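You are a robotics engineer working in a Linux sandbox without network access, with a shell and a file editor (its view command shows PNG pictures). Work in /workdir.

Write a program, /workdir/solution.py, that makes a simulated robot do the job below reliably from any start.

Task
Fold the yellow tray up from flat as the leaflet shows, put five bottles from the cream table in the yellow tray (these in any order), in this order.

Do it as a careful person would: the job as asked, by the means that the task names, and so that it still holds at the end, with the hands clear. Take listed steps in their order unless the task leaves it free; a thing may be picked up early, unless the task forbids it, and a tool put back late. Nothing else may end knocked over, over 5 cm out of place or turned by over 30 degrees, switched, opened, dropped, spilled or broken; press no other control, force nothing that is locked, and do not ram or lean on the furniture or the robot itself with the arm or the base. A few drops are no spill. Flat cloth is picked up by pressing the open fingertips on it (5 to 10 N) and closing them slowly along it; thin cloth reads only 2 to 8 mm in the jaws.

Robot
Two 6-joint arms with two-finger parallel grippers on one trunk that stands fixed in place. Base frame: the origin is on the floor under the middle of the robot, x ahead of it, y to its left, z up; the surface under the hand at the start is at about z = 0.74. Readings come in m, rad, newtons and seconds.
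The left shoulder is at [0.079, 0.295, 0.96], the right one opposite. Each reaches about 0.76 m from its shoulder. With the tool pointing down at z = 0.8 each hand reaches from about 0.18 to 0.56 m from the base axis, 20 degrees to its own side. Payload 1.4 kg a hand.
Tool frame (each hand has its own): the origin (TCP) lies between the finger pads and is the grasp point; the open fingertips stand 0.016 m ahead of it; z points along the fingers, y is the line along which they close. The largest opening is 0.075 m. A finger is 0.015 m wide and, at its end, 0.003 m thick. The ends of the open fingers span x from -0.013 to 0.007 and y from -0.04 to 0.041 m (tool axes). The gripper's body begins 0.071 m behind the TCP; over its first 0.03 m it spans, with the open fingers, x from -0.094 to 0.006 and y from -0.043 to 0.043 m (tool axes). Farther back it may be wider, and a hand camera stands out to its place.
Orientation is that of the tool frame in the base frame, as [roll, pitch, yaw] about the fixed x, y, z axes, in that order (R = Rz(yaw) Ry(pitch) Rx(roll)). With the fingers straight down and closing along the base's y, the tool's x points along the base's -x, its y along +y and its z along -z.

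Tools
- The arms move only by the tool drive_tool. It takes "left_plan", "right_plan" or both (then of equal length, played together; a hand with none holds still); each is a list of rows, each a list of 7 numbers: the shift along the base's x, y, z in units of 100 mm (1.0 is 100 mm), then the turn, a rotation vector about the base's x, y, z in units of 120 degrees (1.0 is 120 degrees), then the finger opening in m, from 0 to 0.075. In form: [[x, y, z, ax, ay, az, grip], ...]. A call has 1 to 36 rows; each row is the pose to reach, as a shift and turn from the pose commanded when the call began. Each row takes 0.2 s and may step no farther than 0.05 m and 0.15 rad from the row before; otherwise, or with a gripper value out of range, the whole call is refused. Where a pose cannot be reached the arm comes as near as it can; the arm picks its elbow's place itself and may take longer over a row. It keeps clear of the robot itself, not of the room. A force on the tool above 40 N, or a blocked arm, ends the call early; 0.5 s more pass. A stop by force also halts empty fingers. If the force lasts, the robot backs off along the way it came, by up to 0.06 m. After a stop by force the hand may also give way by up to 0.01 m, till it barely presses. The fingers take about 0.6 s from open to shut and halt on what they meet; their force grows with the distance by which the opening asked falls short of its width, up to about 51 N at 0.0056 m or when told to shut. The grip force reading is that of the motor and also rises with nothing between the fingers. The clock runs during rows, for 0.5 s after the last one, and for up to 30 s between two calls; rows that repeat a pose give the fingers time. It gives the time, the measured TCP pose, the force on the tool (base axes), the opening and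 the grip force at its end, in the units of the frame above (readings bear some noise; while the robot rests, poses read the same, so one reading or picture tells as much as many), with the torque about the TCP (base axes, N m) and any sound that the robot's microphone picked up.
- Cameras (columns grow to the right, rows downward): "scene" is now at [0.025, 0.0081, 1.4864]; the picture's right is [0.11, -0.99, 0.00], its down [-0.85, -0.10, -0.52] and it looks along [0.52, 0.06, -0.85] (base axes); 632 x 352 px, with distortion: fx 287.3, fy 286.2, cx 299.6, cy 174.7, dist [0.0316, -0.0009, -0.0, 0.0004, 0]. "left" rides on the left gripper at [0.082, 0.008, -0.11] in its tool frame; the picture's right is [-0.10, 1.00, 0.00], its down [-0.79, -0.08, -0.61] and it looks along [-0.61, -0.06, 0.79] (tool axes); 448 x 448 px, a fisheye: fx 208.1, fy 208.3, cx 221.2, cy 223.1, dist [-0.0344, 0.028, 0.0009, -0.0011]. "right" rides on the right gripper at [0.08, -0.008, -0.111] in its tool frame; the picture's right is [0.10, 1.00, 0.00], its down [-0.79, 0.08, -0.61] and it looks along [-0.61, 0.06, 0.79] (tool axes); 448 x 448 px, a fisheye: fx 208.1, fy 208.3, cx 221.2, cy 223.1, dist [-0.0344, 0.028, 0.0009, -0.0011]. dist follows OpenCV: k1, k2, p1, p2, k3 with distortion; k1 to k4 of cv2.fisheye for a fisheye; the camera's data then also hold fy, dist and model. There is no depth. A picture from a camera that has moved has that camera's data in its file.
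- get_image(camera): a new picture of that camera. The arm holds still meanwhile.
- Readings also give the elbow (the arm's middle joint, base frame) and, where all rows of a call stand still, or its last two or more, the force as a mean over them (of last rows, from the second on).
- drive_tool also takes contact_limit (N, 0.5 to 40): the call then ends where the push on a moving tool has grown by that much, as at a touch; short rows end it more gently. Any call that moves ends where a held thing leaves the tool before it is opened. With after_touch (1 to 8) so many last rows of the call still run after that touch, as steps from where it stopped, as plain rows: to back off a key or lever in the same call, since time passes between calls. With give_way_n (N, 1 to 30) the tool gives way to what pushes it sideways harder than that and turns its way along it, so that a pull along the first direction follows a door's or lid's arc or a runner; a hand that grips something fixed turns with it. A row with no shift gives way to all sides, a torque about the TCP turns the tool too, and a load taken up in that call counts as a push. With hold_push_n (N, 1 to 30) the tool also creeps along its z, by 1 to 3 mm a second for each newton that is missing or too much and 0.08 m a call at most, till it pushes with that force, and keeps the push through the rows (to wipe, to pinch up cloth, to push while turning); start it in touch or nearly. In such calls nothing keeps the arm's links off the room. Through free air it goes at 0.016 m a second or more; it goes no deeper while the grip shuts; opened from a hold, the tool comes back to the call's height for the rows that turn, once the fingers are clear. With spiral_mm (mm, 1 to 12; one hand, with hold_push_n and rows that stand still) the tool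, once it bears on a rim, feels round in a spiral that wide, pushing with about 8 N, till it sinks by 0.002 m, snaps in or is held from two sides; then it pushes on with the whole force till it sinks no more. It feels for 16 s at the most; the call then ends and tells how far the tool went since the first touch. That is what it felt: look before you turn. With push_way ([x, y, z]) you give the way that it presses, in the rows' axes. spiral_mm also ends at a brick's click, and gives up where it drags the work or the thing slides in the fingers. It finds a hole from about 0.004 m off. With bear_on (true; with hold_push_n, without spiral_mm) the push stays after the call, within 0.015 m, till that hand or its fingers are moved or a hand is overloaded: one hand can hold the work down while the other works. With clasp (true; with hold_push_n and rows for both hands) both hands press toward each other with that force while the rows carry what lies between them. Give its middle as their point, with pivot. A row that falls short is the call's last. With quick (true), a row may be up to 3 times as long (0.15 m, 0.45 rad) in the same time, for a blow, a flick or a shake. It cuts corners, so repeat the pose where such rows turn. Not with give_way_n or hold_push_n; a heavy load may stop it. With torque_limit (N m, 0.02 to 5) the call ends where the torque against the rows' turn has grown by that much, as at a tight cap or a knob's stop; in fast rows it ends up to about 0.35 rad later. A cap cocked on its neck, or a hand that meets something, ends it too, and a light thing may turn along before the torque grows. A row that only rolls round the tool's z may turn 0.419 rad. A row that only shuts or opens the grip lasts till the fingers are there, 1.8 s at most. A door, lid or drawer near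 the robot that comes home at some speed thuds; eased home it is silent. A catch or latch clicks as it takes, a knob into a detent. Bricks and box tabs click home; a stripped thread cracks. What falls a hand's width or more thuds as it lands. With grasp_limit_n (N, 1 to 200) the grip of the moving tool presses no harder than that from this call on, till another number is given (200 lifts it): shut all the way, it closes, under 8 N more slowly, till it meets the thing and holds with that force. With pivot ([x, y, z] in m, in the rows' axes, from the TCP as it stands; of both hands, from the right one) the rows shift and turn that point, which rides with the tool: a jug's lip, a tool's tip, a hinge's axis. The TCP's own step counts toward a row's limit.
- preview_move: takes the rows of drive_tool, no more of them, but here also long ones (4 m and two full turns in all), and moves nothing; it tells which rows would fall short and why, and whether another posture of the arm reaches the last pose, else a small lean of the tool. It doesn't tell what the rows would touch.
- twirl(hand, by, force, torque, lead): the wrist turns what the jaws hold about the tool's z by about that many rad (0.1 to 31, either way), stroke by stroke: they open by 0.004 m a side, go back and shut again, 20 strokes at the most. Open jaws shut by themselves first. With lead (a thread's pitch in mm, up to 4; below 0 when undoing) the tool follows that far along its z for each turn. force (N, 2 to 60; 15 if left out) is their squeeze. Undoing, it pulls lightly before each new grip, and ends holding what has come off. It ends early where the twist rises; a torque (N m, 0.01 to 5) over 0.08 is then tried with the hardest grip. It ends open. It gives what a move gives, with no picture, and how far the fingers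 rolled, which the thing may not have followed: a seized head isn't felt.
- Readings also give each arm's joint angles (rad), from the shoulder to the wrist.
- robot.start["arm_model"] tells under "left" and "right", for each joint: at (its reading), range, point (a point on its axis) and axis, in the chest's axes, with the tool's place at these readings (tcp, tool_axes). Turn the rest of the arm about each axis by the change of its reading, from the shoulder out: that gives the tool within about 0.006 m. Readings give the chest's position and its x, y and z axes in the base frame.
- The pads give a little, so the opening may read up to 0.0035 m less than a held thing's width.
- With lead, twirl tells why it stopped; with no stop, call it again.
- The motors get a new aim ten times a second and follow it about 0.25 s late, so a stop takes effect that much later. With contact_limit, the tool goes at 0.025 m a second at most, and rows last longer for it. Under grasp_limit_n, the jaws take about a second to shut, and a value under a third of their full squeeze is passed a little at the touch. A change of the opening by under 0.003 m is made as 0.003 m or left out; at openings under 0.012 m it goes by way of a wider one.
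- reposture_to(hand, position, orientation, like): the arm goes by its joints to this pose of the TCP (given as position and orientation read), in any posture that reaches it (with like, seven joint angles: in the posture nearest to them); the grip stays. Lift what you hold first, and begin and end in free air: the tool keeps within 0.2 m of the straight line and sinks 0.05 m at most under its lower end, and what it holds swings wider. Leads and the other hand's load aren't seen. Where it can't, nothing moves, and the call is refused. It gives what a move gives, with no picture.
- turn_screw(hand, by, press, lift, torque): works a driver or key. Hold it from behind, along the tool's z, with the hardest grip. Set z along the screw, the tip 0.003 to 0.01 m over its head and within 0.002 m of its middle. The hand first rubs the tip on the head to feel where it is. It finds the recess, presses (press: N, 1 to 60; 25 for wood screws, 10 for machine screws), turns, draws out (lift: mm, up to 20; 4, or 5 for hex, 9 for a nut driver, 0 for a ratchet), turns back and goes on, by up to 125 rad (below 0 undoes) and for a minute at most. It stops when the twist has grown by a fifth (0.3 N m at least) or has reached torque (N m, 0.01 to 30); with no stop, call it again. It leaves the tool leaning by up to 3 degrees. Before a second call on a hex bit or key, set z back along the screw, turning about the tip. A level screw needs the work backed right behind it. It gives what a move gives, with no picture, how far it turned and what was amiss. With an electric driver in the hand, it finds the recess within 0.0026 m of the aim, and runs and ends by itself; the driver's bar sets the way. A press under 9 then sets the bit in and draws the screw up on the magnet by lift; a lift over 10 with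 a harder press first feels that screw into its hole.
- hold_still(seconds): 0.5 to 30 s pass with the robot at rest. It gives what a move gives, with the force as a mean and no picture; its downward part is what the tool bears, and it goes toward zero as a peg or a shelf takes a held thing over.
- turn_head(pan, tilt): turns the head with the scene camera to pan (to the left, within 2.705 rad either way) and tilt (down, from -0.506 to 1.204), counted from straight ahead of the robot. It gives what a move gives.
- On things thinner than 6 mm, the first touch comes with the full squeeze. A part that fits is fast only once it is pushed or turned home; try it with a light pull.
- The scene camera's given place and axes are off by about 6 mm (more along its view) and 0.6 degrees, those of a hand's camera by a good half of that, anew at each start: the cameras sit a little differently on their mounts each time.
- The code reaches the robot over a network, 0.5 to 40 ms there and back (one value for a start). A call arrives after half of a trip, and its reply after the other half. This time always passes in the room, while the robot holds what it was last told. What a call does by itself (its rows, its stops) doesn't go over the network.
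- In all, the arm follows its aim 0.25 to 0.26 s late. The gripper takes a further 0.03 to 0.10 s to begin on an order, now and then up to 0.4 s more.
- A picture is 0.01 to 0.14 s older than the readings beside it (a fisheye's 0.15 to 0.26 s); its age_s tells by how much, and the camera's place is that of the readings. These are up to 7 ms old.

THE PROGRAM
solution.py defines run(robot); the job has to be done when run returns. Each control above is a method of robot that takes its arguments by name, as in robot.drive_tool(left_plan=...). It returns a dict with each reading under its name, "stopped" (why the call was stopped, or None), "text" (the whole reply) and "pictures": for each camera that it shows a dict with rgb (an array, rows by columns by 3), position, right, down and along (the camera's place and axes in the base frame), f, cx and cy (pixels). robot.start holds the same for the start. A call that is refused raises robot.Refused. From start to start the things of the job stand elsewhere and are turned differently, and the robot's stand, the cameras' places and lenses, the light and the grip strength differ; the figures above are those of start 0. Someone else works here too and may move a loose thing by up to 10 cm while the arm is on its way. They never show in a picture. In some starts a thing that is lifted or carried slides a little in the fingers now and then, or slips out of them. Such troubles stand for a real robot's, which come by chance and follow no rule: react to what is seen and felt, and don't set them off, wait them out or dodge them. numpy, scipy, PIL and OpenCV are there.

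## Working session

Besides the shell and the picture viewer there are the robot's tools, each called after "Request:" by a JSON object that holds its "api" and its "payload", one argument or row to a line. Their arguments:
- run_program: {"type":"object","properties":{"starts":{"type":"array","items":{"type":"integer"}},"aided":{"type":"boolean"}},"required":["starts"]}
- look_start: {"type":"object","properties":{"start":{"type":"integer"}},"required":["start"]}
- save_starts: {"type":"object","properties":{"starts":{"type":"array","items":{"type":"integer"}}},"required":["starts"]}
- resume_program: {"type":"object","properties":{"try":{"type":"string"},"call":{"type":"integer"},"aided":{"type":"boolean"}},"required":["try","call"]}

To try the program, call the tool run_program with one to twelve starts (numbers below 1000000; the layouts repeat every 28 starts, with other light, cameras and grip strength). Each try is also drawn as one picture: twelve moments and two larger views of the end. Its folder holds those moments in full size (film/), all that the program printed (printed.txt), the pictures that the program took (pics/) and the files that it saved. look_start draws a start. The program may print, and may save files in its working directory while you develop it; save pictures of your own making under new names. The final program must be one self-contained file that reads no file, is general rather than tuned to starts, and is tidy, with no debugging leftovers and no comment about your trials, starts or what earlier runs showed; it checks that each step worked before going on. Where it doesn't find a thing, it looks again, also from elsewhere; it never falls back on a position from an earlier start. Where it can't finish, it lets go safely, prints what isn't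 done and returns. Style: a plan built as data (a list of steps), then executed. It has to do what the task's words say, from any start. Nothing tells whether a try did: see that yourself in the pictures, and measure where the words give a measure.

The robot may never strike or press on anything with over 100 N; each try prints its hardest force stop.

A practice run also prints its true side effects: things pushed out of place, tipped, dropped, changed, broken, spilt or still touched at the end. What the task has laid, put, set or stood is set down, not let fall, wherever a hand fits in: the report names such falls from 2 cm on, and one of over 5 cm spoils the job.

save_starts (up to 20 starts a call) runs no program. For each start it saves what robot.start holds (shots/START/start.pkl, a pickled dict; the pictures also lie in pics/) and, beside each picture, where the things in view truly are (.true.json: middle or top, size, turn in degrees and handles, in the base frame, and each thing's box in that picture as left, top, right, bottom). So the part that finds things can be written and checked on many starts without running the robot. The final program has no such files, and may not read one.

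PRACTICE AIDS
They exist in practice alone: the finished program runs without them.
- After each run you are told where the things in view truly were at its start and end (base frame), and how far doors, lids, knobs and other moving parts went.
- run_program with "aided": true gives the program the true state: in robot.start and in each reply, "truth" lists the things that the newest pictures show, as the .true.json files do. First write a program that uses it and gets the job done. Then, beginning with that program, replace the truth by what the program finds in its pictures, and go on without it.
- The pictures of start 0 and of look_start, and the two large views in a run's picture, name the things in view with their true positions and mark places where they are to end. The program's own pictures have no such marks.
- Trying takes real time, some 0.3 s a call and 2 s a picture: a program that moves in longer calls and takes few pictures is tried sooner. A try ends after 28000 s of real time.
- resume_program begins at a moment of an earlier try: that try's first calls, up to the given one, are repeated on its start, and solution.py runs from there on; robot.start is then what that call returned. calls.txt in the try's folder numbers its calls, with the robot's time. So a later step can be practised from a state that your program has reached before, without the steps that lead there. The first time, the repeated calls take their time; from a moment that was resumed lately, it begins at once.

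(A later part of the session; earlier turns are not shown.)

```bash
cd /workdir; cat dev/x0.py dev/x1.py dev/y0.py dev/y1.py
```

```text
class Job: pass
HOME={'left':[.3,.36,.92],'right':[.3,-.3,.92]}
def prologue(robot):
    j=Job(); j.rig=g=Rig(robot)
    for h in SIDES: g.move(h,[Way(HOME[h],DOWN,OPEN)])
    g.picture('scene'); j.tray=t=truetray()
    for h,sg in (('left',1),('right',-1)):
        views=[]
        for x,y,z,az,l in [(0,.05,.11,-60,15),(-.06,.09,.08,-10,25),(.05,.03,.09,-90,28),(-.04,.02,.06,-70,10),(0,.1,.11,-40,30),(.03,.04,.06,-80,20)]:
            g.move(h,[Way(t.at([x,sg*y,z]),t.T@aimed(az*sg,l))]); v=g.picture(h); p,R,_,n=track(v,t,radii=(24,16,10,6,4,3)); views.append((v,p,R)); print(n,end=' ')
        a=g.arms[h]; calibrate(a,t,views); print(h,mm(a.offset),mm(a.play),mm(a.mount_shift),mm(t.centre-truetray().centre))
        g.move(h,[Way(t.at([0,sg*.08,.14]),t.T@aimed(-60*sg,20)),Way(HOME[h],DOWN)])
    return j
def look(j,h,tool,name=None,free=()):
    """true place of the tool point in the tray frame; the tray is moved so that the arm agrees"""
    a=j.rig.arms[h]; t=j.tray; v=j.rig.picture(h); t.angles=truth()
    if name: keep(j,v,name)
    p,R,an,n=track(v,t,free); pl,ax=a.mounted(v); tip=p+R@ax.T@(tool-pl)
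    t.T=turn(rotvec(v.R@R.T)*UP); t.centre=a.point(tool)-t.T@tip; j.n=n
    return tip
def gap(j): return round(float(apart(*[a.spheres() for a in j.rig.arms.values()]))*1000)
def say(j,h,tag,tool=TIP):
    a=j.rig.arms[h]; print(tag,mm(j.tray.local(a.point(tool))),np.round(a.felt(tool)@j.tray.T,1),'gap',gap(j),tang())
def padpt(R,d,g): return A([.0073 if R[2,0]<0 else -.006,-np.sign(R[:,1]@d)*g/2,.016])
CORNERS=A([[x,y,.016] for x in(.0073,-.006) for y in(.0014,-.0014)])
def corner(R,d): return CORNERS[np.argmax(CORNERS@(R.T@d))]
def hold(j,h,x,y,R,F=15):
    t=j.tray; R=t.T@R; pt=corner(R,-UP); w=Way(t.at([x,y,.003]),R,0,tool=pt)
    j.rig.move(h,[w.but(UP*.1),w.but(UP*.015)]); j.rig.move(h,[w,w.but(force=-F*UP,rows=3)],step=.005); say(j,h,'hold',pt)
def unhold(j,h):
    w=j.rig.arms[h].aim(); j.rig.move(h,[w.but(force=NO_FORCE,rows=3),w.but(UP*.02,force=NO_FORCE,rows=2),w.but(UP*.12,force=NO_FORCE)])
def seat(j,h,E,d0,R,g,pt,Fd=1.):
    """land outside the edge point E and slide up to it"""
    t=j.tray; a=j.rig.arms[h]; p=E+d0*.005; w=Way(t.at(p),R,g,tool=pt)
    j.rig.move(h,[w.but(UP*.06),w.but(UP*.008)],step=.02)
    for i in range(6):
        tip=look(j,h,pt); print('  land',mm(tip),np.round(a.felt(pt)@t.T,1),j.n,gap(j))
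        if tip[2]<.0005: break
        e=d0*((p-tip)@d0)
        e[2]=-min(tip[2]+.001,.005) if tip[2]<.004 or abs(e@d0)<.003 else .004-tip[2]
        j.rig.move(h,[a.aim(pt).but(t.T@e,rows=2)],step=.004)
    w=a.aim(pt).but(-t.T@d0*((tip-E)@d0)); n=1.5
    for i in range(6):
        j.rig.move(h,[w.but(force=-t.T@d0*n-UP*Fd,rows=4)])
        tip=look(j,h,pt); print('  push',n,mm(tip),np.round(a.felt(pt)@t.T,1))
        if (tip-E)@d0<.0018 and n>2: break
        n+=1.2
def arc(j,h,d0,L,pt,N,groups,k=.15):
    t=j.tray; a=j.rig.arms[h]; d0=t.T@d0; H=a.point(pt)-d0*L; R=a.aim().R
    for grp in groups:
        j.rig.move(h,[Way(H+swing(d0,th)*L,R,None,-swing(d0,th)*N+swing(d0,th+90)*k*math.radians(min(th,.45*th+5.5))/L,pt) for th in grp],step=.006); th=grp[-1]; x=a.point(pt)-H; r=np.hypot(x@d0,x[2])
        print('  ',th,'r %.1f th %.1f'%(r*1000,math.degrees(math.atan2(x[2],x@d0))),np.round(a.felt(pt)@t.T,1),tang())
        if r<L-.012: break
def bend(th): return math.radians(min(th,.45*th+5.5))
def flick(j,h,E,d0,L,R,N=2.5,top=45,k=.07):
    t=j.tray; a=j.rig.arms[h]; pt=padpt(R,-t.T@d0,OPEN)
    seat(j,h,E,d0,R,OPEN,pt); d=t.T@d0; H=a.point(pt)-d*L
    ws=[Way(H+swing(d,th)*L,R,None,-swing(d,th)*N+swing(d,th+90)*k*bend(th)/L,pt) for th in np.arange(0,top+1,top/6)]
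    j.rig.move(h,ws,step=.02); say(j,h,'flick',pt); w=ws[-1].but(force=NO_FORCE)
    j.rig.move(h,[w.but(UP*.005+d*.005,rows=2),w.but(UP*.01+d*.035)]); say(j,h,'  after',pt)
def sweep(j,h,groups,tag='',step=.006):
    a=j.rig.arms[h]; t=j.tray
    for name,ws in groups:
        j.rig.move(h,ws,step=step); w=ws[-1]; print(' ',tag,name,'lag',mm((a.point(w.tool)-w.p)@t.T),np.round(a.felt(w.tool)@t.T,1),np.round(w.force@t.T,1),gap(j),tang())
def align(a,b):
    c=np.cross(a,b); return turn(unit(c+1e-12)*math.atan2(np.linalg.norm(c),a@b))
def wall_by_ear(j,h,s,e,tout,lean=22,top=80,k=.4):
    t=j.tray; a=j.rig.arms[h]; d=e*Y
    R=t.T@about(X,-e*8)@aimed(0,tout)
    j.rig.move(h,[Way(t.at([s*.088,e*.17,.1]),R,OPEN)])
    flick(j,h,A([s*.088,e*.176,0]),d,EAR,R)
    R=t.T@about(X,-e*lean)@aimed(0,tout); g=.05; pt=padpt(R,-t.T@d,g); th0=truth()['ear',s,e]; H=A([s*.092,e*EAR_ROOT,.0015]); psi=90-lean
    m0=min(.012,EAR*math.sin(math.radians(th0))-.001)
    def wp(th): return Way(t.at(H+swing(d,th)*EAR-swing(d,psi)*np.interp(th,[th0,psi],[m0,.022])+swing(d,psi-90)*.0015),R,g,tool=pt)
    w=wp(th0); j.rig.move(h,[w.but(t.T@d*.012+UP*.015)]); print('  tip',mm(look(j,h,pt,f'scoop{s}')),j.n); w=wp(th0)
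    sweep(j,h,[('pre',[w.but(t.T@d*.008)]),('up',[wp(th) for th in np.linspace(th0,psi,6)])])
    w=wp(psi); tool=pt*[1,0,1]; w=Way(w.p-t.T@swing(d,psi-90)*.0015,R,.0005,tool=tool,rows=5); j.rig.move(h,[w,w.but(rows=3)]); say(j,h,'pinch',tool); print('   w',a.width,j.rig.reply[h+'_gripper_force'])
    p0=t.local(a.point(tool)); HW=A([s*HALF_WIDTH,p0[1],.0015]); n0=swing(d,psi+90)
    def sp(th):
        Q=about(-s*Y,th); r=Q@(p0-HW); M=k*bend(th)+.05
        return Way(t.at(HW+r),t.T@align(n0,Q@n0)@t.T.T@R,None,t.T@np.cross(-s*Y,r)*M/(r@r),tool)
    sweep(j,h,[(th,[sp(th-10),sp(th)]) for th in range(20,top+1,20)],'swing'); look(j,h,tool,f'swing{s}')
    back=[sp(th).but(force=sp(th).force*f) for th,f in((top-15,.7),(top-30,.35),(top-42,0))]
    sweep(j,h,[('back',back)]); w=back[-1].but(grip=.04,rows=3); j.rig.move(h,[w,w.but(-w.R[:,2]*.06)]); say(j,h,'released'); look(j,h,tool,f'rel{s}')
def overfold(j,h,s,y,tout,top=160,k=.4,m=.010):
    t=j.tray; a=j.rig.arms[h]; R=t.T@aimed(0,tout); d=s*X; H=A([s*HALF_WIDTH,y,.0015]); th0=truth()['wall',s]
    pt=A([.0073 if s>0 else -.006,0,.016]); psi=90+tout if s>0 else 133-tout
    def wp(th,load=1):
        p=H+swing(d,th)*WALL-m*swing(d,max(psi,th))-swing(d,th+90)*.0015; r=WALL-m*(th>psi)
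        M=k*min(math.radians(th-th0),bend(th))*load
        return Way(t.at(p),R,0,t.T@swing(d,th+90)*M/r,pt)
    w=wp(th0); j.rig.move(h,[a.aim().but(UP*.02,grip=0),w.but(t.T@d*.015+UP*.06),w.but(t.T@d*.015+UP*.01)]); print('  tip',mm(look(j,h,pt,f'over{s}')),j.n); w=wp(th0)
    sweep(j,h,[('pre',[w.but(t.T@d*.006),w])]+[(th,[wp(th-10),wp(th)]) for th in range(60,top+1,20)],'over'); look(j,h,pt,f'flat{s}')
    sweep(j,h,[('back',[wp(top-x,max(0,1-x/75)) for x in range(15,91,15)]+[wp(top-90,0).but(t.T@d*.01+UP*.04)])]); look(j,h,pt,f'up{s}')
def push(j,h,groups,tag='',step=.006,load=NO_FORCE,cap=12):
    a=j.rig.arms[h]; t=j.tray
    for name,ws in groups:
        j.rig.move(h,[w.but(force=w.force+load) for w in ws],step=step); w=ws[-1]; f=a.felt(w.tool); load=f-w.force
        print(' ',tag,name,'lag',mm((a.point(w.tool)-w.p)@t.T),np.round(f@t.T,1),gap(j),tang())
        if np.linalg.norm(load)>cap: raise Trouble('blocked')
    return load
def preload(j,h,f):
    w=j.rig.arms[h].aim(corner(j.rig.arms[h].aim().R,-UP)); j.rig.move(h,[w.but(force=j.tray.T@A(f,float),rows=3)]); say(j,h,'preload',w.tool); print('   reading',j.rig.reply[h+'_contact_force'])
def overfold(j,h,s,y,R,top=155,wait=10):
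    t=j.tray; a=j.rig.arms[h]; d=s*X; H=A([s*HALF_WIDTH,y,.0015]); th0=truth()['wall',s]
    pt=corner(R,-d)*[1,0,1]; e=R@(A([0,0,-1.]) if pt[0]>0 else A([-.682,0,-.731])); psi=math.degrees(math.atan2(e[2],e@d)); R=t.T@R; print('psi',psi)
    def wp(th):
        edge=H+swing(d,th)*WALL-swing(d,th+90)*.0015
        m=np.interp(th,[80,max(psi,100)+5,135],[(edge[2]-.008)/math.sin(math.radians(psi)),.016,.012])
        return Way(t.at(edge-m*swing(d,max(psi,th))),R,0,tool=pt)
    w=wp(th0); j.rig.move(h,[a.aim().but(UP*.02,grip=0),w.but(t.T@d*.015+UP*.07),w.but(t.T@d*.012+UP*.003)]); print('  tip',mm(look(j,h,pt,f'over{s}')),j.n); w=wp(th0)
    l=push(j,h,[('pre',[w.but(t.T@d*.004),w])]+[(th,[wp(th)]) for th in (45,55,62,70,75,80,90,100,110,120,130,140,150,top,top)],'over',cap=20); j.rig.note(j.rig.robot.hold_still(seconds=wait)); look(j,h,pt,f'flat{s}')
    push(j,h,[(top-x,[wp(top-x)]) for x in range(15,91,15)]+[('off',[wp(70).but(t.T@d*.01+UP*.04)])],load=l*.7,cap=20); look(j,h,pt,f'up{s}')
def margin(j,h,ways,states,other=None,ignore=()):
    a=j.rig.arms[h]; t=j.tray
    R=A([w.R for w in ways]); p=A([w.p-w.R@w.tool for w in ways]); q,room=a.chain.ik(p,R); S=a.chain.spheres(q,A([w.grip for w in ways]))
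    m=dict(reach=room.min()/10,table=(S[...,2]-.74-RADII-BERTH)[:,BACK>.02].min(),body=(box_distance(S,A([-1,-1,0]),A([.13,1,.92]))-RADII-.045)[:,:HAND+1].min())
    pg=np.min([panel_gaps(S,t,st) for st in states],0); pg[:,BACK<.02,0]=1
    for n in ignore: pg[:,:FINGERS,NAMES.index(n)]=1
    m['tray']=pg.min()
    if other is not None: m['arm']=apart(S[:,None],other[None]).min()-.02
    return m,S
def st(j,**k):
    an=truth()
    for n,v in k.items(): an[{'wp':('wall',1),'wm':('wall',-1)}[n]]=v
    return an
def best(f,cands,tag):
    res=sorted([(min(min(m.values()),.012)-c[0],i,m) for i,c in enumerate(cands) for m in [f(*c[1:])]],reverse=True); _,i,m=res[0]
    print(tag,cands[i][1:],{k:round(v*1000) for k,v in m.items()}); return cands[i][1:]
def pose(tout,lean,roll): return about(X,lean)@aimed(0,tout,roll)
def autohold(j,h,states,other,F):
    t=j.tray; sg=j.rig.arms[h].sign
    def f(v,u,tout,lean,roll):
        R=t.T@pose(tout,lean,roll); w=Way(t.at([v,u,.003]),R,0,tool=corner(R,-UP)); return margin(j,h,[w,w.but(UP*.03),w.but(UP*.08)],states,other)[0]
    c=best(f,[((abs(v)*.03+abs(u)*.02+abs(lean)*3e-5+abs(tout)*3e-5),v,u,tout,lean,roll) for v in(-.03,0,.03) for u in sg*A([-.02,.01,.04,.07]) for tout in(0,15,30) for lean in -sg*A([0,15,25,35]) for roll in(0,)],'holder')
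    hold(j,h,c[0],c[1],pose(*c[2:]),F)
def seat(j,h,E,d0,R,g,pt,Fd=1.):
    t=j.tray; a=j.rig.arms[h]; p=E+d0*.006; w=Way(t.at(p),R,g,tool=pt)
    j.rig.move(h,[w.but(UP*.08),w.but(UP*.008)],step=.02); last=None
    for i in range(6):
        tip=look(j,h,pt); z=a.point(pt)[2]; print('  land',mm(tip),np.round(a.felt(pt)@t.T,1),j.n,gap(j))
        if tip[2]<.0003 or (last is not None and tip[2]<.002 and last-z<.0007): break
        e=(p-tip)*[1,1,0]; last=z
        e[2]=-min(tip[2]+.001,.005) if tip[2]<.004 or abs(e@d0)<.003 else .004-tip[2]
        j.rig.move(h,[a.aim(pt).but(t.T@e,rows=2)],step=.004)
    return Way(a.point(pt)-t.T@d0*((tip-E)@d0),R,g,tool=pt)
def flick(j,h,E,d0,L,R,N=3,top=45):
    t=j.tray; a=j.rig.arms[h]; pt=padpt(R,-t.T@d0,OPEN)
    w=seat(j,h,E,d0,R,OPEN,pt); d=t.T@d0; H=w.p-d*L
    ws=[w.but(force=-d*N-UP,rows=4),w.but(force=-d*N,rows=3)]+[Way(H+swing(d,th)*L,R,None,-swing(d,th)*N,pt) for th in [.4,.8,1.2,1.6,2.2,3,5,9]+list(np.linspace(15,top,5))]
    j.rig.move(h,ws,step=.02); say(j,h,'flick',pt); w=ws[-1].but(force=NO_FORCE)
    j.rig.move(h,[w.but(UP*.005+d*.005,rows=2),w.but(UP*.01+d*.035)]); say(j,h,'  after',pt)
def ear(j,h,s,e,tout,lean=18,top=167):
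    t=j.tray; a=j.rig.arms[h]; d=e*Y
    R=t.T@about(X,-e*8)@aimed(0,tout)
    flick(j,h,A([s*.088-.006,e*.176,0]),d,EAR,R)
    R=t.T@about(X,-e*lean)@aimed(0,tout); th0=truth()['ear',s,e]; H=A([s*.090,e*EAR_ROOT,.0015]); psi=90-lean
    def wp(th):
        g=np.interp(th,[40,100],[OPEN,.04]); pt=padpt(R,-t.T@d,g); pt[0]=0; edge=H+swing(d,th)*EAR-swing(d,th+90)*.0015
        m=min(.02,(edge[2]-.009)/math.sin(math.radians(psi))) if th<psi else .02
        return Way(t.at(edge-swing(d,max(psi,th))*m),R,g,tool=pt)
    w=wp(th0); j.rig.move(h,[w.but(t.T@d*.012+UP*.01)]); look(j,h,w.tool); w=wp(th0)
    sweep(j,h,[('up',[w.but(t.T@d*.008)]+[wp(th) for th in np.linspace(th0,130,10)])],step=.012)
    push(j,h,[(th,[wp(th)]) for th in (145,157,top,top)],'ear')
    j.rig.move(h,[wp(th) for th in range(150,60,-15)]+[wp(70).but(t.T@d*.012+UP*.06)],step=.015); look(j,h,TIP,f'ear{s}{e}'); say(j,h,'done')
def away(j,h): j.rig.move(h,[j.rig.arms[h].aim().but(UP*.03),Way(HOME[h],DOWN)])
def pivot(j,h,s,e,t0,t1,lean=0,grip=14,wait=20):
    t=j.tray; a=j.rig.arms[h]; H=A([s*HALF_WIDTH,e*EAR_ROOT,.0015]); d=s*X; tool=A([0,0,.016]); r=math.hypot(.018,.05); ph=math.degrees(math.atan2(.05,.018))
    def wp(th,g=0,F=0): return Way(t.at(H+swing(d,th+ph)*r),t.T@pose(t0+(t1-t0)*th/95,lean,0),g,t.T@swing(d,th+ph+90)*F,tool)
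    th0=truth()['wall',s]; w=wp(th0,.035); j.rig.move(h,[a.aim().but(UP*.03),w.but(UP*.07),w.but(UP*.025)]); print(mm(look(j,h,tool,f'p{s}')),j.n)
    j.rig.move(h,[wp(th0,.035)],step=.008); tip=look(j,h,tool); print(mm(tip),mm(t.local(wp(th0).p)))
    j.rig.move(h,[wp(th0).but(rows=2),wp(th0).but(rows=5)],grasp_limit_n=grip); print('w',a.width,j.rig.reply[h+'_gripper_force'])
    F=0
    for th in (8,16,25,35,45,55,65,75,85,92,96,96,-1,85,72,60,54):
        if th<0: j.rig.note(j.rig.robot.hold_still(seconds=wait)); print(mm(look(j,h,tool,f'p90{s}')),j.n); F*=.7; continue
        w=wp(th,0,F); j.rig.move(h,[w.but(rows=2)],step=.005); f=a.felt(tool)@t.T; F=f@swing(d,th+ph+90); x=t.local(a.point(tool))-H
        print(' ',th,'th %.1f r %.1f'%(math.degrees(math.atan2(x[2],x@d))-ph,1000*(np.hypot(x[0],x[2])-r)),np.round(f,1),'F %.1f'%F,gap(j),tang())
        if abs(F)>16: raise Trouble('F')
    w=Way(a.point(tool),a.pose()[1],.03,tool=tool,rows=3); j.rig.move(h,[w.but(grip=0),w,w.but(UP*.05)],grasp_limit_n=200); look(j,h,tool,f'pup{s}'); say(j,h,'done')
def edge_angle(p,s):
    x,z=s*p[0]-HALF_WIDTH,p[2]-.0015; al=np.linspace(0,.08,81); a=np.interp(al,[0,.04,.066,.08],[.0465,.044,.0307,.0235])
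    along=np.interp(math.hypot(x,z),np.hypot(al,a)[8:],al[8:]); return math.degrees(math.atan2(z,x)-math.atan2(along,np.interp(along,al,a))),along
def edgept(s,e,th,along):
    a=np.interp(along,[0,.04,.066],[.0465,.044,.0307]); return A([s*HALF_WIDTH,e*(EAR_ROOT),.0015])+swing(s*X,th)*a+swing(s*X,th+90)*along
def press(j,h,s,e,R,wait=20,along=.036):
    t=j.tray; a=j.rig.arms[h]; pt=A([.0007,0,.016]); d=s*X
    def wp(th,F=0): return Way(t.at(edgept(s,e,th,along)),t.T@R,0,-t.T@swing(d,th)*F,pt)
    th=truth()['wall',s]; w=wp(th); j.rig.move(h,[a.aim().but(UP*.03,grip=0),w.but(t.T@d*.018+UP*.08),w.but(t.T@d*.015)]); print(mm(look(j,h,pt,f'w0{s}')),j.n)
    j.rig.move(h,[wp(th).but(t.T@d*.005)]); F=0
    for i in range(30):
        w=wp(min(th+10,97),F+.5); j.rig.move(h,[w.but(rows=2)],step=.005); f=a.felt(pt)@t.T; p=t.local(a.point(pt)); th,al=edge_angle(p,s); F=max(0,-f@swing(d,th))
        print('  th %.1f al %.1f u %.1f F %.1f'%(th,al*1000,p[1]*1000,F),np.round(f,1),gap(j),tang())
        if th>92 or F>18: break
    j.rig.note(j.rig.robot.hold_still(seconds=wait)); print(mm(look(j,h,pt,f'w90{s}')),j.n)
    j.rig.move(h,[wp(90,F*.6),wp(75,F*.3),wp(60),wp(50),wp(50).but(UP*.04)]); look(j,h,pt,f'wup{s}'); say(j,h,'done')
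import copy
def state(t,pin=None,**k):
    n=copy.copy(t); n.angles=dict(t.angles)
    for a,v in k.items(): n.angles[{'wp':('wall',1),'wm':('wall',-1)}[a]]=v
    if pin:
        R,o=[f[NAMES.index(('wall',pin))] for f in frames(n.angles)]; n.T=t.T@R.T; n.centre=t.centre-n.T@o
    return n
def bulk(j,h,ways):
    a=j.rig.arms[h]
    R=A([w.R for w in ways]); p=A([w.p-w.R@w.tool for w in ways]); q,room=a.chain.ik(p,R); S=a.chain.spheres(q,A([w.grip for w in ways]))
    m=dict(reach=room.min()/10,table=(S[...,2]-.74-RADII-BERTH)[:,BACK>.02].min(),body=(box_distance(S,A([-1,-1,0]),A([.13,1,.92]))-RADII-.045)[:,:HAND+1].min())
    return m,S
def clear(S,st,touch=()):
    pg=panel_gaps(S,st,st.angles)
    for n in touch: pg[...,BACK<.03,NAMES.index(n)]=1
    return pg.min()
def pair(holders,workers,tag):
    """each: (cost,label,margins,spheres)"""
    sc=lambda c:min(min(c[2].values()),.012)-c[0]
    H=sorted(holders,key=sc,reverse=True)[:40]; W=sorted(workers,key=sc,reverse=True)[:40]; res=[]
    for a in H:
        for b in W:
            if a[1][0]==b[1][0]: continue
            g=apart(a[3][:1],b[3]).min()-.02
            res.append((min(min(a[2].values()),min(b[2].values()),g,.012)-a[0]-b[0]-.05*abs(a[1][2]-b[1][1]),a,b,g))
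    s,a,b,g=max(res,key=lambda r:r[0]); f=lambda m:{k:round(v*1000) for k,v in m.items()}
    print(tag,round(s*1000,1),'hold',a[1],f(a[2]),'work',b[1],f(b[2]),'gap',round(g*1000)); return a[1],b[1]
def plan_pin(j,s,top):
    t=j.tray; ths=[0,top/2,top]; key='wp' if s>0 else 'wm'; sts=[state(t,s,**{key:th}) for th in ths]; Hs=[];Ws=[]
    for h in SIDES:
        for u in np.arange(-.09,.091,.03):
            for tout in(-15,0,15,30):
                for lean in(-40,-25,-10,10,25,40):
                    for roll in(-90,-45,0,45,90):
                        R=t.T@pose(tout,lean,roll); w=Way(t.at([s*.083,u,.003]),R,0,tool=corner(R,-UP)); m,S=bulk(j,h,[w,w.but(UP*.05)])
                        if m['reach']<0: continue
                        m['tray']=min(clear(S[0],st,[('wall',s)]) for st in sts); Hs.append((abs(lean)*3e-5+abs(tout)*3e-5,(h,s*.083,u,tout,lean,roll),m,S))
            for tout in s*A([-10,-5,0,8,15]):
                for lean in(-30,-20,-10,0,10,20,30):
                    for roll in(-90,90):
                        R=t.T@pose(tout,lean,roll); pt=padpt(R,t.T@X*s,OPEN); m,S=bulk(j,h,[Way(st.at([-s*.1173,u,0]),R,OPEN,tool=pt) for st in sts])
                        if m['reach']<0: continue
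                        m['tray']=min(clear(x,st,[('wall',-s),'floor']) for x,st in zip(S,sts)); Ws.append((abs(lean)*5e-5+abs(s*tout-8)*2e-4,(h,u,tout,lean,roll),m,S))
    return pair(Hs,Ws,f'pin{s}')
def pinlift(j,s,top,N=4.5,wait=8):
    t=j.tray; (hh,v,u,*o),(h,uw,*ow)=plan_pin(j,s,top); a=j.rig.arms[h]
    hold(j,hh,v,u,pose(*o),20); preload(j,hh,[-s*3.5,0,-20])
    R=t.T@pose(*ow); d0=-s*X; L=.1863; pt=padpt(R,-t.T@d0,OPEN)
    w=seat(j,h,A([-s*.1173,uw,0]),d0,R,OPEN,pt); d=t.T@d0; H=w.p-d*L
    def wp(th,n=N,m=1): return Way(H+swing(d,th)*L,R,None,-swing(d,th)*n+swing(d,th+90)*m*min(th/10,1)*2.,pt)
    sweep(j,h,[('in',[w.but(force=-d*N-UP,rows=5),w.but(force=-d*N,rows=3)]),('3',[wp(th) for th in(.15,.3,.5,.8,1.2,2,3)])]+[(th,[wp(th).but(rows=2)]) for th in(8,10,12,15,20,25,30,40,50,top)],step=.012)
    j.rig.note(j.rig.robot.hold_still(seconds=wait)); keep(j,j.rig.picture('scene'),f'top{s}'); say(j,h,'top',pt)
    sweep(j,h,[(th,[wp(th+5,n,0),wp(th,n,0)]) for th,n in((45,3),(35,2),(25,1),(20,0))],step=.012)
    w=a.aim(pt); j.rig.move(h,[w.but(d*.03)]); keep(j,j.rig.picture('scene'),f'let{s}'); say(j,h,'let',pt)
    unhold(j,hh); keep(j,j.rig.picture('scene'),f'free{s}'); say(j,hh,'free')
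def travel(j,h,w,lift=.25):
    a=j.rig.arms[h]; q,room=a.chain.ik(w.p-w.R@w.tool,w.R); n=max(2,int(abs(q-a.goal).max()/.08)); f=np.arange(1,n+1)/n
    path=a.goal+(q-a.goal)*f[:,None]; bump=np.sin(np.pi*f)*min(lift,abs(q-a.goal).max()*.3)
    z=lambda d:a.chain.fk(path[n//2]+d*np.eye(6)[1])[0][2]
    path[:,1]+=bump*np.sign(z(.01)-z(0))
    j.rig.drive(h,path,a.grip+(w.grip-a.grip)*f,np.zeros((n,6)),np.zeros((n,3)))
def hold(j,h,x,y,R,F=15):
    t=j.tray; R=t.T@R; pt=corner(R,-UP); w=Way(t.at([x,y,.003]),R,0,tool=pt)
    travel(j,h,w.but(UP*.05)); j.rig.move(h,[w.but(UP*.015)]); j.rig.move(h,[w,w.but(force=-F*UP,rows=3)],step=.005); say(j,h,'hold',pt)
def unhold(j,h):
    w=j.rig.arms[h].aim(); j.rig.move(h,[w.but(force=NO_FORCE,rows=3),w.but(UP*.02,force=NO_FORCE,rows=2),w.but(UP*.06,force=NO_FORCE)])
def away(j,h): travel(j,h,Way(HOME[h],DOWN,j.rig.arms[h].grip))
def seat(j,h,E,d0,R,g,pt,Fd=1.):
    t=j.tray; a=j.rig.arms[h]; p=E+d0*.006; w=Way(t.at(p),R,g,tool=pt)
    travel(j,h,w.but(UP*.05)); j.rig.move(h,[w.but(UP*.008)],step=.02); last=None
    for i in range(6):
        tip=look(j,h,pt); z=a.point(pt)[2]; print('  land',mm(tip),np.round(a.felt(pt)@t.T,1),j.n,gap(j))
        if tip[2]<.0003 or (last is not None and tip[2]<.002 and last-z<.0007): break
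        e=(p-tip)*[1,1,0]; last=z
        e[2]=-min(tip[2]+.001,.005) if tip[2]<.004 or abs(e@d0)<.003 else .004-tip[2]
        j.rig.move(h,[a.aim(pt).but(t.T@e,rows=2)],step=.004)
    return Way(a.point(pt)-t.T@d0*((tip-E)@d0),R,g,tool=pt)
def wallway(t,s,u,al,gam,roll,d0=.018,n=0,g=0,F=0):
    Q=about(-s*Y,al-90); return Way(t.at(A([s*HALF_WIDTH,u,.0015])+Q@A([s*n,0,d0])),t.T@Q@pose(0,gam,roll),g,-UP*F)
def plan_wall(j,s,e,top,hands=SIDES,us=(.112,)):
    t=j.tray; t.angles=truth(); th0=t.angles['wall',s]; res=[]
    for h in hands:
        for al in range(40,91,5):
            for gam in range(-30,31,10):
                for roll in(90,-90):
                  for u in us:
                    ws=[wallway(t,s,e*u,al,gam,roll,.05,.02,.06),wallway(t,s,e*u,al,gam,roll,.02,.02,.06)]+[wallway(t,s,e*u,a,gam,roll) for a in np.linspace(al,top,5)]
                    m,S=bulk(j,h,ws); res.append((min(min(m.values()),.008)-abs(al-th0-15)*1e-4-abs(gam)*4e-5,(h,e*u,al,gam,roll),m))
    sc,c,m=max(res,key=lambda r:r[0]); print('wall',c,{k:round(v*1000) for k,v in m.items()}); return c
def wallpinch(j,h,s,u,al,gam,roll,d0=.018):
    t=j.tray; a=j.rig.arms[h]; rel=math.radians(al-truth()['wall',s]); n0,n1=d0*math.tan(rel)-.010,WALL*math.sin(rel)+.012
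    W=lambda d,n,g:wallway(t,s,u,al,gam,roll,d,n,g); g=n1-n0; n=(n0+n1)/2
    travel(j,h,W(.08,n,g)); j.rig.move(h,[W(.055,n,g)]); print(' tip',mm(look(j,h,TIP,f'wa{s}')),j.n)
    sweep(j,h,[('down',[W(d0+.003,n,g)]),('close',[W(d0,n*f,g*f).but(rows=2) for f in(.7,.4)]),('close',[W(d0,n*f,g*f).but(rows=2) for f in(.2,0,0)])],step=.012)
    print(' width',a.width,'tip',mm(look(j,h,TIP,f'wp{s}')),j.n)
def wallswing(j,h,s,u,gam,roll,angles,F=4,d0=.018):
    t=j.tray; a=j.rig.arms[h]
    for al in angles:
        if al<0: j.rig.note(j.rig.robot.hold_still(seconds=-al)); keep(j,j.rig.picture('scene'),f'wtop{s}'); continue
        w=wallway(t,s,u,al,gam,roll,d0,F=F); j.rig.move(h,[w],turn_step=.08); R=t.T.T@a.pose()[1]; nrm=R[:,1]*np.sign(R[:,1]@swing(s*X,al+90))
        print(al,'hand %.1f'%(math.degrees(math.atan2(nrm[2],nrm[0]*s))%360-90),'lag',mm((a.point()-w.p)@t.T),np.round(a.felt()@t.T,1),'w',a.width,tang(),DEV['truth']['']['tilt'],DEV['truth']['']['centre'])
def release(j,h,g=.03,back=.06):
    a=j.rig.arms[h]; w=a.aim().but(force=NO_FORCE,rows=2); j.rig.move(h,[w,w.but(grip=g,rows=3),w.but(-w.R[:,2]*back,grip=g)]); truelook(j,h,"rel"); say(j,h,"released")
def truelook(j,h=None,name=None):
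    v=j.rig.picture(h or 'scene'); n=truetray(); j.tray.centre,j.tray.T=n.centre,n.T; j.tray.angles=truth()
    if name: keep(j,v,name)
def wallpinch(j,h,s,u,gam,roll,F=12,al=89):
    t=j.tray; a=j.rig.arms[h]; R=t.T@about(-s*Y,al-90)@pose(0,gam,roll); k=-np.sign(R[:,1]@t.T@X*s)
    def W(g,z,F=0,v=.064): return Way(t.at([s*v,u,.003+z]),R,g,-UP*F,A([.0073 if R[2,0]<0 else -.006,k*g/2,.016]))
    travel(j,h,W(.068,.07)); j.rig.move(h,[W(.068,.035)]); truelook(j,h,f'wa{s}')
    sweep(j,h,[('down',[W(.068,.005),W(.068,0),W(.068,0,F).but(rows=3)])]+[(g,[W(g,0,F,.066).but(rows=2)]) for g in(.05,.04,.03,.02,.01,0,0)],step=.012)
    truelook(j,h,f'wp{s}'); print(' width',a.width,mm(t.local(a.point())))
def earswing(j,h,s,e,tout,top,lean=22,wait=20,holder=None):
    t=j.tray; a=j.rig.arms[h]; d=e*Y; t0=np.clip(tout,0,15)
    flick(j,h,A([s*.086,e*.176,0]),d,EAR,t.T@pose(t0,-e*8,0)); truelook(j,h)
    th0=t.angles['ear',s,e]; H=A([s*.092,e*EAR_ROOT,.0015]); psi=90-lean; g=.05; m0=min(.012,EAR*math.sin(math.radians(th0))-.007)
    def wp(th):
        f=(th-th0)/(psi-th0); R=t.T@pose(t0+(tout-t0)*f,-e*lean,0); pt=padpt(R,-t.T@d,g); pt[0]=0
        return Way(t.at(H+swing(d,th)*EAR-swing(d,psi)*(m0+(.030-m0)*f)+swing(d,psi-90)*.0015),R,g,tool=pt)
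    w=wp(th0); sweep(j,h,[('pre',[w.but(t.T@d*.012+UP*.015),w.but(t.T@d*.008)]),('up',[wp(th) for th in np.linspace(th0,psi,6)])])
    w=wp(psi); w=Way(w.p-t.T@swing(d,psi-90)*.0015,w.R,.0005,rows=5); j.rig.move(h,[w,w.but(rows=3)]); say(j,h,'pinch')
    if holder: unhold(j,holder); away(j,holder)
    truelook(j,h,'earpinch'); p0=t.local(a.point()); R=a.pose()[1]; HW=A([s*HALF_WIDTH,p0[1],.0015])
    def sp(th,F=3): Q=about(-s*Y,th); return Way(t.at(HW+Q@(p0-HW)),t.T@Q@t.T.T@R,0,-UP*F)
    sweep(j,h,[(th,[sp(th-10),sp(th)]) for th in list(range(20,top-5,20))+[top]],'swing',.02); j.rig.note(j.rig.robot.hold_still(seconds=wait)); truelook(j,h,'eartop'); print(tang(),DEV['truth']['']['tilt'])
    rest=.62*(top-10); j.rig.move(h,[sp(th) for th in np.linspace(top,rest,4)]); release(j,h,.04); truelook(j)
def fingerpt(R,d,g,x=0):
    """tip of the finger that lies toward d"""
    return A([x,np.sign(R[:,1]@d)*g/2,.016])
def earfold(j,h,s,e,lean,roll,gf=.012,z=.030,r=.044):
    t=j.tray; a=j.rig.arms[h]; R=t.T@pose(0,-e*lean,roll); Rl=t.T.T@R; th=t.angles['wall',s]; ph0=t.angles['ear',s,e]
    H=A([s*(HALF_WIDTH+.035/math.tan(math.radians(th))),e*EAR_ROOT,z])
    # the finger's outline at the height of the ear's top
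    depth=(.047-z); k=np.sign(Rl[:,1]@(-s*X)); O=A([[x,k*y,.016-dz] for dz in(0,depth) for x in(.0073,-.006-.93*dz) for y in(0,.0014+.25*dz)]); O=(O-A([0,0,.016]))@Rl.T
    def wp(ph,g=OPEN,extra=0):
        d=swing(e*Y,ph,-s*X); n=swing(e*Y,ph+90,-s*X); p=H+d*r-n*((O@n).max()+.0015+extra)
        return Way(t.at(p),R,g,tool=fingerpt(Rl,-s*X,g))
    w=wp(ph0,OPEN,.012); travel(j,h,w.but(UP*.05)); j.rig.move(h,[w],step=.015)
    sweep(j,h,[(b,[wp(ph) for ph in np.linspace(a0,b,5)]) for a0,b in((ph0,60),(70,100),(105,140))],step=.012)
    w=Way(t.at([s*(HALF_WIDTH+.0015-gf/2+.002),e*(EAR_ROOT-r+.004),z]),R,gf,rows=5); sweep(j,h,[('pinch',[w,w.but(rows=3)])]); truelook(j,h,f'earp{s}{e}')
    w2=wp(120); j.rig.move(h,[w2.but(rows=4),wp(100).but(UP*.01),wp(100).but(UP*.05)],step=.015); truelook(j,h,f'ear{s}{e}'); say(j,h,'done')
def run(robot):
    j=load(robot,'055_start19','near'); t=j.tray; truelook(j)
    away(j,'left'); wallpinch(j,'right',-1,-.07,20,90); save('held',j)
    earfold(j,'left',1,1,15,90); earfold(j,'left',-1,1,15,90); save('ears',j)
```

```bash
cd /workdir; cat dev/h.py dev/tail.py dev/mont.py dev/tops.py; ls runs | tail -8; ls runs/056_start19; cat runs/056_start19/out.txt; cat shots/0/pics/000_scene.true.json | head -60
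```

```text
# ===== dev harness
import pickle, io, contextlib, traceback, time
np.set_printoptions(precision=4, suppress=True, linewidth=200)
def mm(x): return np.round(A(x)*1000,1)
class _P(pickle.Pickler):
    def reducer_override(s,o):
        if not isinstance(o,type) and globals().get(type(o).__name__) is type(o) and type(o).__module__==__name__: return (dict,([('__cls__',type(o).__name__),*o.__dict__.items()],))
        return NotImplemented
def loadobj(f):
    memo={}
    def fix(o):
        if isinstance(o,dict):
            if id(o) in memo: return memo[id(o)]
            d={k:fix(v) for k,v in o.items()}
            if '__cls__' in d: C=globals()[d.pop('__cls__')]; x=C.__new__(C); x.__dict__.update(d); d=x
            memo[id(o)]=d; return d
        if isinstance(o,list): return [fix(v) for v in o]
        if isinstance(o,tuple): return tuple(fix(v) for v in o)
        return o
    raw=pickle.load(open(f,'rb')); return fix(raw)
def dumpobj(o,f):
    with open(f,'wb') as h: _P(h).dump(o)
TN={('wall',1):'front wall',('wall',-1):'back wall'}
for _e,_s in((1,'right'),(-1,'left')): TN.update({('ear',1,_e):_s+' front ear',('ear',-1,_e):_s+' back ear',('outer',_e):_s+' outer wall',('top',_e):_s+' wall top',('inner',_e):_s+' inner wall'})
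DEV=dict(calls=0,truth={},bottles=[],pics=0,quiet=False)
class Spy:
    def __init__(s,r): s.r=r; s.start=r.start; s.take(r.start)
    def take(s,r):
        for t in r.get('truth',[]):
            if t['name']!='bottle': DEV['truth'][t['name'].replace('yellow tray','').strip()]=t
        if 'truth' in r: DEV['bottles']=[t for t in r['truth'] if t['name']=='bottle']
    def __getattr__(s,n):
        f=getattr(s.r,n)
        if not callable(f) or n=='Refused': return f
        def g(**k):
            r=f(**k); DEV['calls']+=1; s.take(r); DEV['time']=r.get('time',DEV.get('time'))
            extra=[l for l in r['text'].split('\n') if not l.startswith(('left_','right_','chest','head','time','left joints','right joints','stops so far'))]
            if extra and n!='get_image': print('   note:',DEV['calls'],[e[:260] for e in extra])
            return r
        return g
def truth(): return {k:DEV['truth'][v]['now'] if v in DEV['truth'] else 0. for k,v in TN.items()}
def truetray():
    t=DEV['truth']['']; return Tray([*t['centre'][:2],.74],t['yaw']%180-90)
def tang(): return ' '.join(k[0][0]+''.join('+' if v>0 else '-' for v in k[1:])+'=%.0f'%v for k,v in truth().items() if abs(v)>.7)
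def save(name,job):
    r=job.rig.robot; job.rig.robot=None; dumpobj((job,dict(DEV)),f'ck_{name}.pkl'); job.rig.robot=r; print('CHECKPOINT',name,'call',DEV['calls'])
def load(robot,run,name):
    job,d=loadobj(f'/workdir/runs/{run}/ck_{name}.pkl'); DEV.update(d); job.rig.robot=robot; return job
def keep(job,cam,name):
    cv2.imwrite(f'x_{name}.png',cam.rgb[:,:,::-1]); dumpobj(dict(cam=cam,tray=job.tray,truth=truth(),all=DEV['truth'],bottles=DEV['bottles'],arms=job.rig.arms),f'x_{name}.pkl')
_run=run
def run(robot):
    f=io.StringIO(); t0=time.process_time()
    with contextlib.redirect_stdout(f):
        try: _run(Spy(robot))
        except Exception: print(traceback.format_exc()[-1100:])
        print('cpu %.0f s'%(time.process_time()-t0))
    open('out.txt','w').write(f.getvalue())
import sys,cv2,glob,numpy as np,os
# mont.py run cols scale names...
run=sys.argv[1]; cols=int(sys.argv[2]); sc=float(sys.argv[3]); names=sys.argv[4:]
d=sorted(glob.glob(f'/workdir/runs/{run}*'))[-1] if run!='last' else sorted(glob.glob('/workdir/runs/*'),key=lambda s:int(os.path.basename(s).split('_')[0]))[-1]
fs=[]
for n in names or ['*']:
    fs+=sorted(glob.glob(f'{d}/**/x_{n}.png',recursive=True)) or sorted(glob.glob(f'{d}/{n}.png'))
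ims=[]
for f in fs:
    im=cv2.imread(f)
    if im.shape[1]==632 and os.environ.get('CROP'):
        x0,y0,x1,y1=map(int,os.environ['CROP'].split(',')); im=im[y0:y1,x0:x1]; k=448/im.shape[1]; im=cv2.resize(im,None,fx=k*sc,fy=k*sc,interpolation=cv2.INTER_CUBIC)
    else: im=cv2.resize(im,None,fx=sc,fy=sc,interpolation=cv2.INTER_CUBIC if sc>1 else cv2.INTER_AREA)
    cv2.putText(im,os.path.basename(f)[:-4].replace('x_',''),(4,16),0,.55,(0,0,255),2); ims.append(im)
H=max(i.shape[0] for i in ims); W=max(i.shape[1] for i in ims)
rows=(len(ims)+cols-1)//cols
out=np.zeros((rows*H,cols*W,3),np.uint8)
for k,i in enumerate(ims): out[k//cols*H:k//cols*H+i.shape[0],k%cols*W:k%cols*W+i.shape[1]]=i
cv2.imwrite('/workdir/tmp/m.png',out); print(d,out.shape)
import sys,pickle,json,glob
exec(open('/workdir/tmp/L.py').read())
def lay(n):
    st=pickle.load(open(f'/workdir/shots/{n}/start.pkl','rb'))
    th={}
    for f in glob.glob(f'/workdir/shots/{n}/pics/*.true.json'):
        d=json.load(open(f)); d=d if isinstance(d,list) else d['things']
        for t in d: th[(t['name'],tuple(np.round(t['centre'],2)) if t['name']=='bottle' else 0)]=t
    t=th['yellow tray',0]; tray=Tray([*t['centre'][:2],.74],t['yaw']%180-90)
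    return st,tray,A([t['centre'] for k,t in th.items() if k[0]=='bottle']),th
if __name__=='__main__':
    ims=[]
    for n in map(int,sys.argv[1:]):
        st,tray,b,th=lay(n); cam=Camera(st['pictures']['scene'])
        s=.003; xs=np.arange(.95,.1,-s); ys=np.arange(.75,-.5,-s)
        P=np.stack([*np.meshgrid(xs,ys,indexing='ij'),np.full((len(xs),len(ys)),.74)],-1); px=cam.project(P).astype(np.float32)
        im=cv2.remap(cam.rgb,px[...,0],px[...,1],cv2.INTER_LINEAR)[:,:,::-1].copy()
        f=lambda p:(int((.75-p[1])/s),int((.95-p[0])/s))
        for p in b: cv2.circle(im,f(p),6,(0,0,255),1)
        for y in(.3,-.3): cv2.circle(im,f([.06,y]),int(.5/s),(255,0,0),1)
        cv2.putText(im,str(n),(5,20),0,.7,(0,255,0),2); ims.append(im)
    while len(ims)%3: ims.append(ims[0]*0)
    cv2.imwrite('/workdir/tmp/m.png',np.vstack([np.hstack(ims[i:i+3]) for i in range(0,len(ims),3)]))
049_start19
050_start19
051_start19
052_start19
053_start19
054_start19
055_start19
056_start19
calls.txt
ck_held.pkl
film
film.png
out.txt
pics
printed.txt
solution.py
x_ear11.pkl
x_ear11.png
x_earp11.pkl
x_earp11.png
x_wa-1.pkl
x_wa-1.png
x_wp-1.pkl
x_wp-1.png
   down lag [-2.9  1.1 -1.9] [  0.1  -0.2 -12. ] [  0.   0. -12.] 316 w+=79 w-=37 e++=4 e-+=37 i+=1 e+-=-1 e--=1 t-=1
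   0.05 lag [-4.   0.8 -3. ] [  0.2  -0.1 -12.2] [  0.   0. -12.] 315 w+=79 w-=37 e++=4 e-+=37 i+=1 e+-=-1 e--=1 t-=1
   0.04 lag [-6.4  1.6 -2.7] [  0.2  -0.3 -11.6] [  0.   0. -12.] 314 w+=79 w-=39 e++=4 e-+=37 i+=1 e+-=-1 e--=1 t-=1
   note: 127 ['stopped in row 2 (right hand): the held thing left the tool; the commanded pose is now the measured one']
   0.03 lag [-8.4  2.4 -3. ] [  0.3  -0.6 -11.4] [  0.   0. -12.] 315 w+=79 w-=53 e++=4 e-+=37 i+=1 e+-=-1 e--=1 t-=1
   note: 129 ['stopped in row 2 (right hand): the held thing left the tool; the commanded pose is now the measured one']
   0.02 lag [-7.1  3.1 -2.7] [  0.3  -0.6 -11.8] [  0.   0. -12.] 313 w+=79 w-=66 e++=4 e-+=37 i+=1 e+-=-1 e--=1 t-=1
   note: 131 ['stopped in row 2 (right hand): the held thing left the tool; the commanded pose is now the measured one']
   0.01 lag [-4.6  4.1 -1.8] [  0.3  -0.5 -12.4] [  0.   0. -12.] 310 w+=79 w-=77 e++=4 e-+=37 i+=1 e+-=-1 e--=1 t-=1
   0 lag [-5.1  3.3 -1.8] [  0.2  -0.6 -11. ] [  0.   0. -12.] 311 w+=79 w-=88 e++=4 e-+=37 i+=1 e+-=-1 e--=1 t-=1
   0 lag [-5.4  3.2 -2.3] [  0.2  -0.6 -11.2] [  0.   0. -12.] 311 w+=79 w-=88 e++=4 e-+=37 i+=1 e+-=-1 e--=1 t-=1
 width 0.002 [-72.  -61.8   3.3]
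CHECKPOINT held call 135
   60 lag [13.8 -3.   4.4] [-1.7  1.   2.6] [0. 0. 0.] 135 w+=83 w-=89 e++=47 e-+=37 i+=1 e+-=-1 e--=1 t-=1
   100 lag [ 4.7  1.7 -1.1] [-0.6  0.3  3.6] [0. 0. 0.] 104 w+=82 w-=89 e++=114 e-+=37 i+=1 e+-=-1 e--=1 t-=1
   140 lag [3.3 1.3 1.1] [-0.2 -0.4  1.6] [0. 0. 0.] 92 w+=79 w-=89 e++=153 e-+=37 i+=1 e+-=-1 e--=1 t-=1
   pinch lag [-4.9  3.3 -7.5] [ 0.1 -0.5  1.8] [0. 0. 0.] 74 w+=85 w-=89 e++=170 e-+=37 i+=1 e+-=-1 e--=1 t-=1
done [ 68.5 107.   77.6] [-0.8  1.6  3.9] gap 110 w+=78 w-=89 e++=93 e-+=37 i+=1 e+-=-1 e--=1 t-=1
   note: 145 ['left hand out of reach, approached as far as the arm can: row 3 (row 3: joint 6 at its end (1 is at the shoulder); short by 0.027 m and 0.052 rad)']
Traceback (most recent call last):
  File "solution.py", line 970, in run
    try: _run(Spy(robot))
         ~~~~^^^^^^^^^^^^
  File "solution.py", line 965, in run
    earfold(j,'left',1,1,15,90); earfold(j,'left',-1,1,15,90); save('ears',j)
                                 ~~~~~~~^^^^^^^^^^^^^^^^^^^^^
  File "solution.py", line 958, in earfold
    w=wp(ph0,OPEN,.012); travel(j,h,w.but(UP*.05)); j.rig.move(h,[w],step=.015)
                         ~~~~~~^^^^^^^^^^^^^^^^^^^
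  File "solution.py", line 881, in travel
    j.rig.drive(h,path,a.grip+(w.grip-a.grip)*f,np.zeros((n,6)),np.zeros((n,3)))
    ~~~~~~~~~~~^^^^^^^^^^^^^^^^^^^^^^^^^^^^^^^^^^^^^^^^^^^^^^^^^^^^^^^^^^^^^^^^^
  File "solution.py", line 356, in drive
    raise Trouble(f'the {side} arm was stopped: {stop}')
<run_path>.Trouble: the left arm was stopped: out of reach

cpu 0 s
{"time_s": 0.0, "things": [{"name": "yellow tray", "centre": [0.451, 0.109, 0.741], "size": [0.226, 0.138, 0.003], "yaw": 118.0, "tilt": 0, "foot_top_z": [0.74, 0.743], "box": [238, 148, 326, 209]}, {"name": "bottle", "centre": [0.394, 0.347, 0.778], "size": [0.038, 0.038, 0.076], "yaw": -95.0, "tilt": 0, "foot_top_z": [0.74, 0.816], "box": [185, 169, 204, 191]}, {"name": "yellow tray inside", "top": [0.448, 0.107, 0.743], "size": [0.182, 0.111], "yaw": 118.0}, {"name": "bottle", "centre": [0.499, -0.203, 0.778], "size": [0.038, 0.038, 0.076], "yaw": -56.0, "tilt": 0, "foot_top_z": [0.74, 0.816], "box": [381, 155, 398, 178]}, {"name": "bottle", "centre": [0.438, 0.415, 0.778], "size": [0.038, 0.038, 0.076], "yaw": -27.0, "tilt": 0, "foot_top_z": [0.74, 0.816], "box": [172, 158, 187, 176]}, {"name": "bottle", "centre": [0.624, 0.343, 0.778], "size": [0.038, 0.038, 0.076], "yaw": 54.0, "tilt": 0, "foot_top_z": [0.74, 0.816]}, {"name": "bottle", "centre": [0.379, -0.2, 0.778], "size": [0.038, 0.038, 0.076], "yaw": 156.0, "tilt": 0, "foot_top_z": [0.74, 0.816], "box": [380, 193, 400, 215]}, {"name": "yellow tray right back ear", "centre": [0.305, 0.19, 0.741], "handles": [[0.296, 0.215, 0.741]], "moves": "turns", "axis": [0.88, 0.47, 0.0], "pivot": [0.317, 0.162, 0.741], "now": 0.0, "shut_open": [90.0, 0.0], "box": [230, 210, 257, 228]}, {"name": "yellow tray back wall", "centre": [0.369, 0.065, 0.741], "moves":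 "turns", "axis": [-0.47, 0.88, 0.0], "pivot": [0.39, 0.077, 0.741], "now": 0.0, "shut_open": [90.0, 0.0], "box": [252, 185, 331, 224]}, {"name": "yellow tray right wall top", "centre": [0.374, 0.255, 0.741], "moves": "turns", "axis": [0.88, 0.47, 0.0], "pivot": [0.376, 0.251, 0.741], "now": 0.0, "shut_open": [90.0, 0.0], "box": [220, 176, 234, 215]}, {"name": "yellow tray right outer wall", "centre": [0.387, 0.23, 0.741], "moves": "turns", "axis": [0.88, 0.47, 0.0], "pivot": [0.398, 0.209, 0.741], "now": 0.0, "shut_open": [90.0, 0.0], "box": [222, 170, 251, 215]}, {"name": "yellow tray right inner wall", "centre": [0.362, 0.278, 0.741], "handles": [[0.354, 0.292, 0.741]], "moves": "turns", "axis": [0.88, 0.47, 0.0], "pivot": [0.373, 0.257, 0.741], "now": 0.0, "shut_open": [90.0, 0.0], "box": [205, 176, 232, 220]}, {"name": "yellow tray left back ear", "centre": [0.436, -0.058, 0.741], "handles": [[0.452, -0.08, 0.741]], "moves": "turns", "axis": [-0.88, -0.47, 0.0], "pivot": [0.42, -0.032, 0.741], "now": 0.0, "shut_open": [90.0, 0.0], "box": [325, 184, 340, 196]}, {"name": "yellow tray right front ear", "centre": [0.467, 0.276, 0.741], "handles": [[0.451, 0.297, 0.741]], "moves": "turns", "axis": [0.88, 0.47, 0.0], "pivot": [0.483, 0.25, 0.741], "now": 0.0, "shut_open": [90.0, 0.0], "box": [215, 158, 239, 176]}, {"name": "yellow tray left outer wall", "centre": [0.516, -0.013, 0.741], "moves": "turns", "axis": [-0.88, -0.47, 0.0], "pivot": [0.504, 0.009, 0.741], "now": 0.0, "shut_open": [90.0, 0.0], "box": [308, 143, 329, 183]}, {"name": "yellow tray left wall top", "centre": [0.529, -0.037, 0.741], "moves": "turns", "axis": [-0.88, -0.47, 0.0], "pivot": [0.527, -0.034, 0.741], "now": 0.0, "shut_open": [90.0, 0.0]}]}
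```

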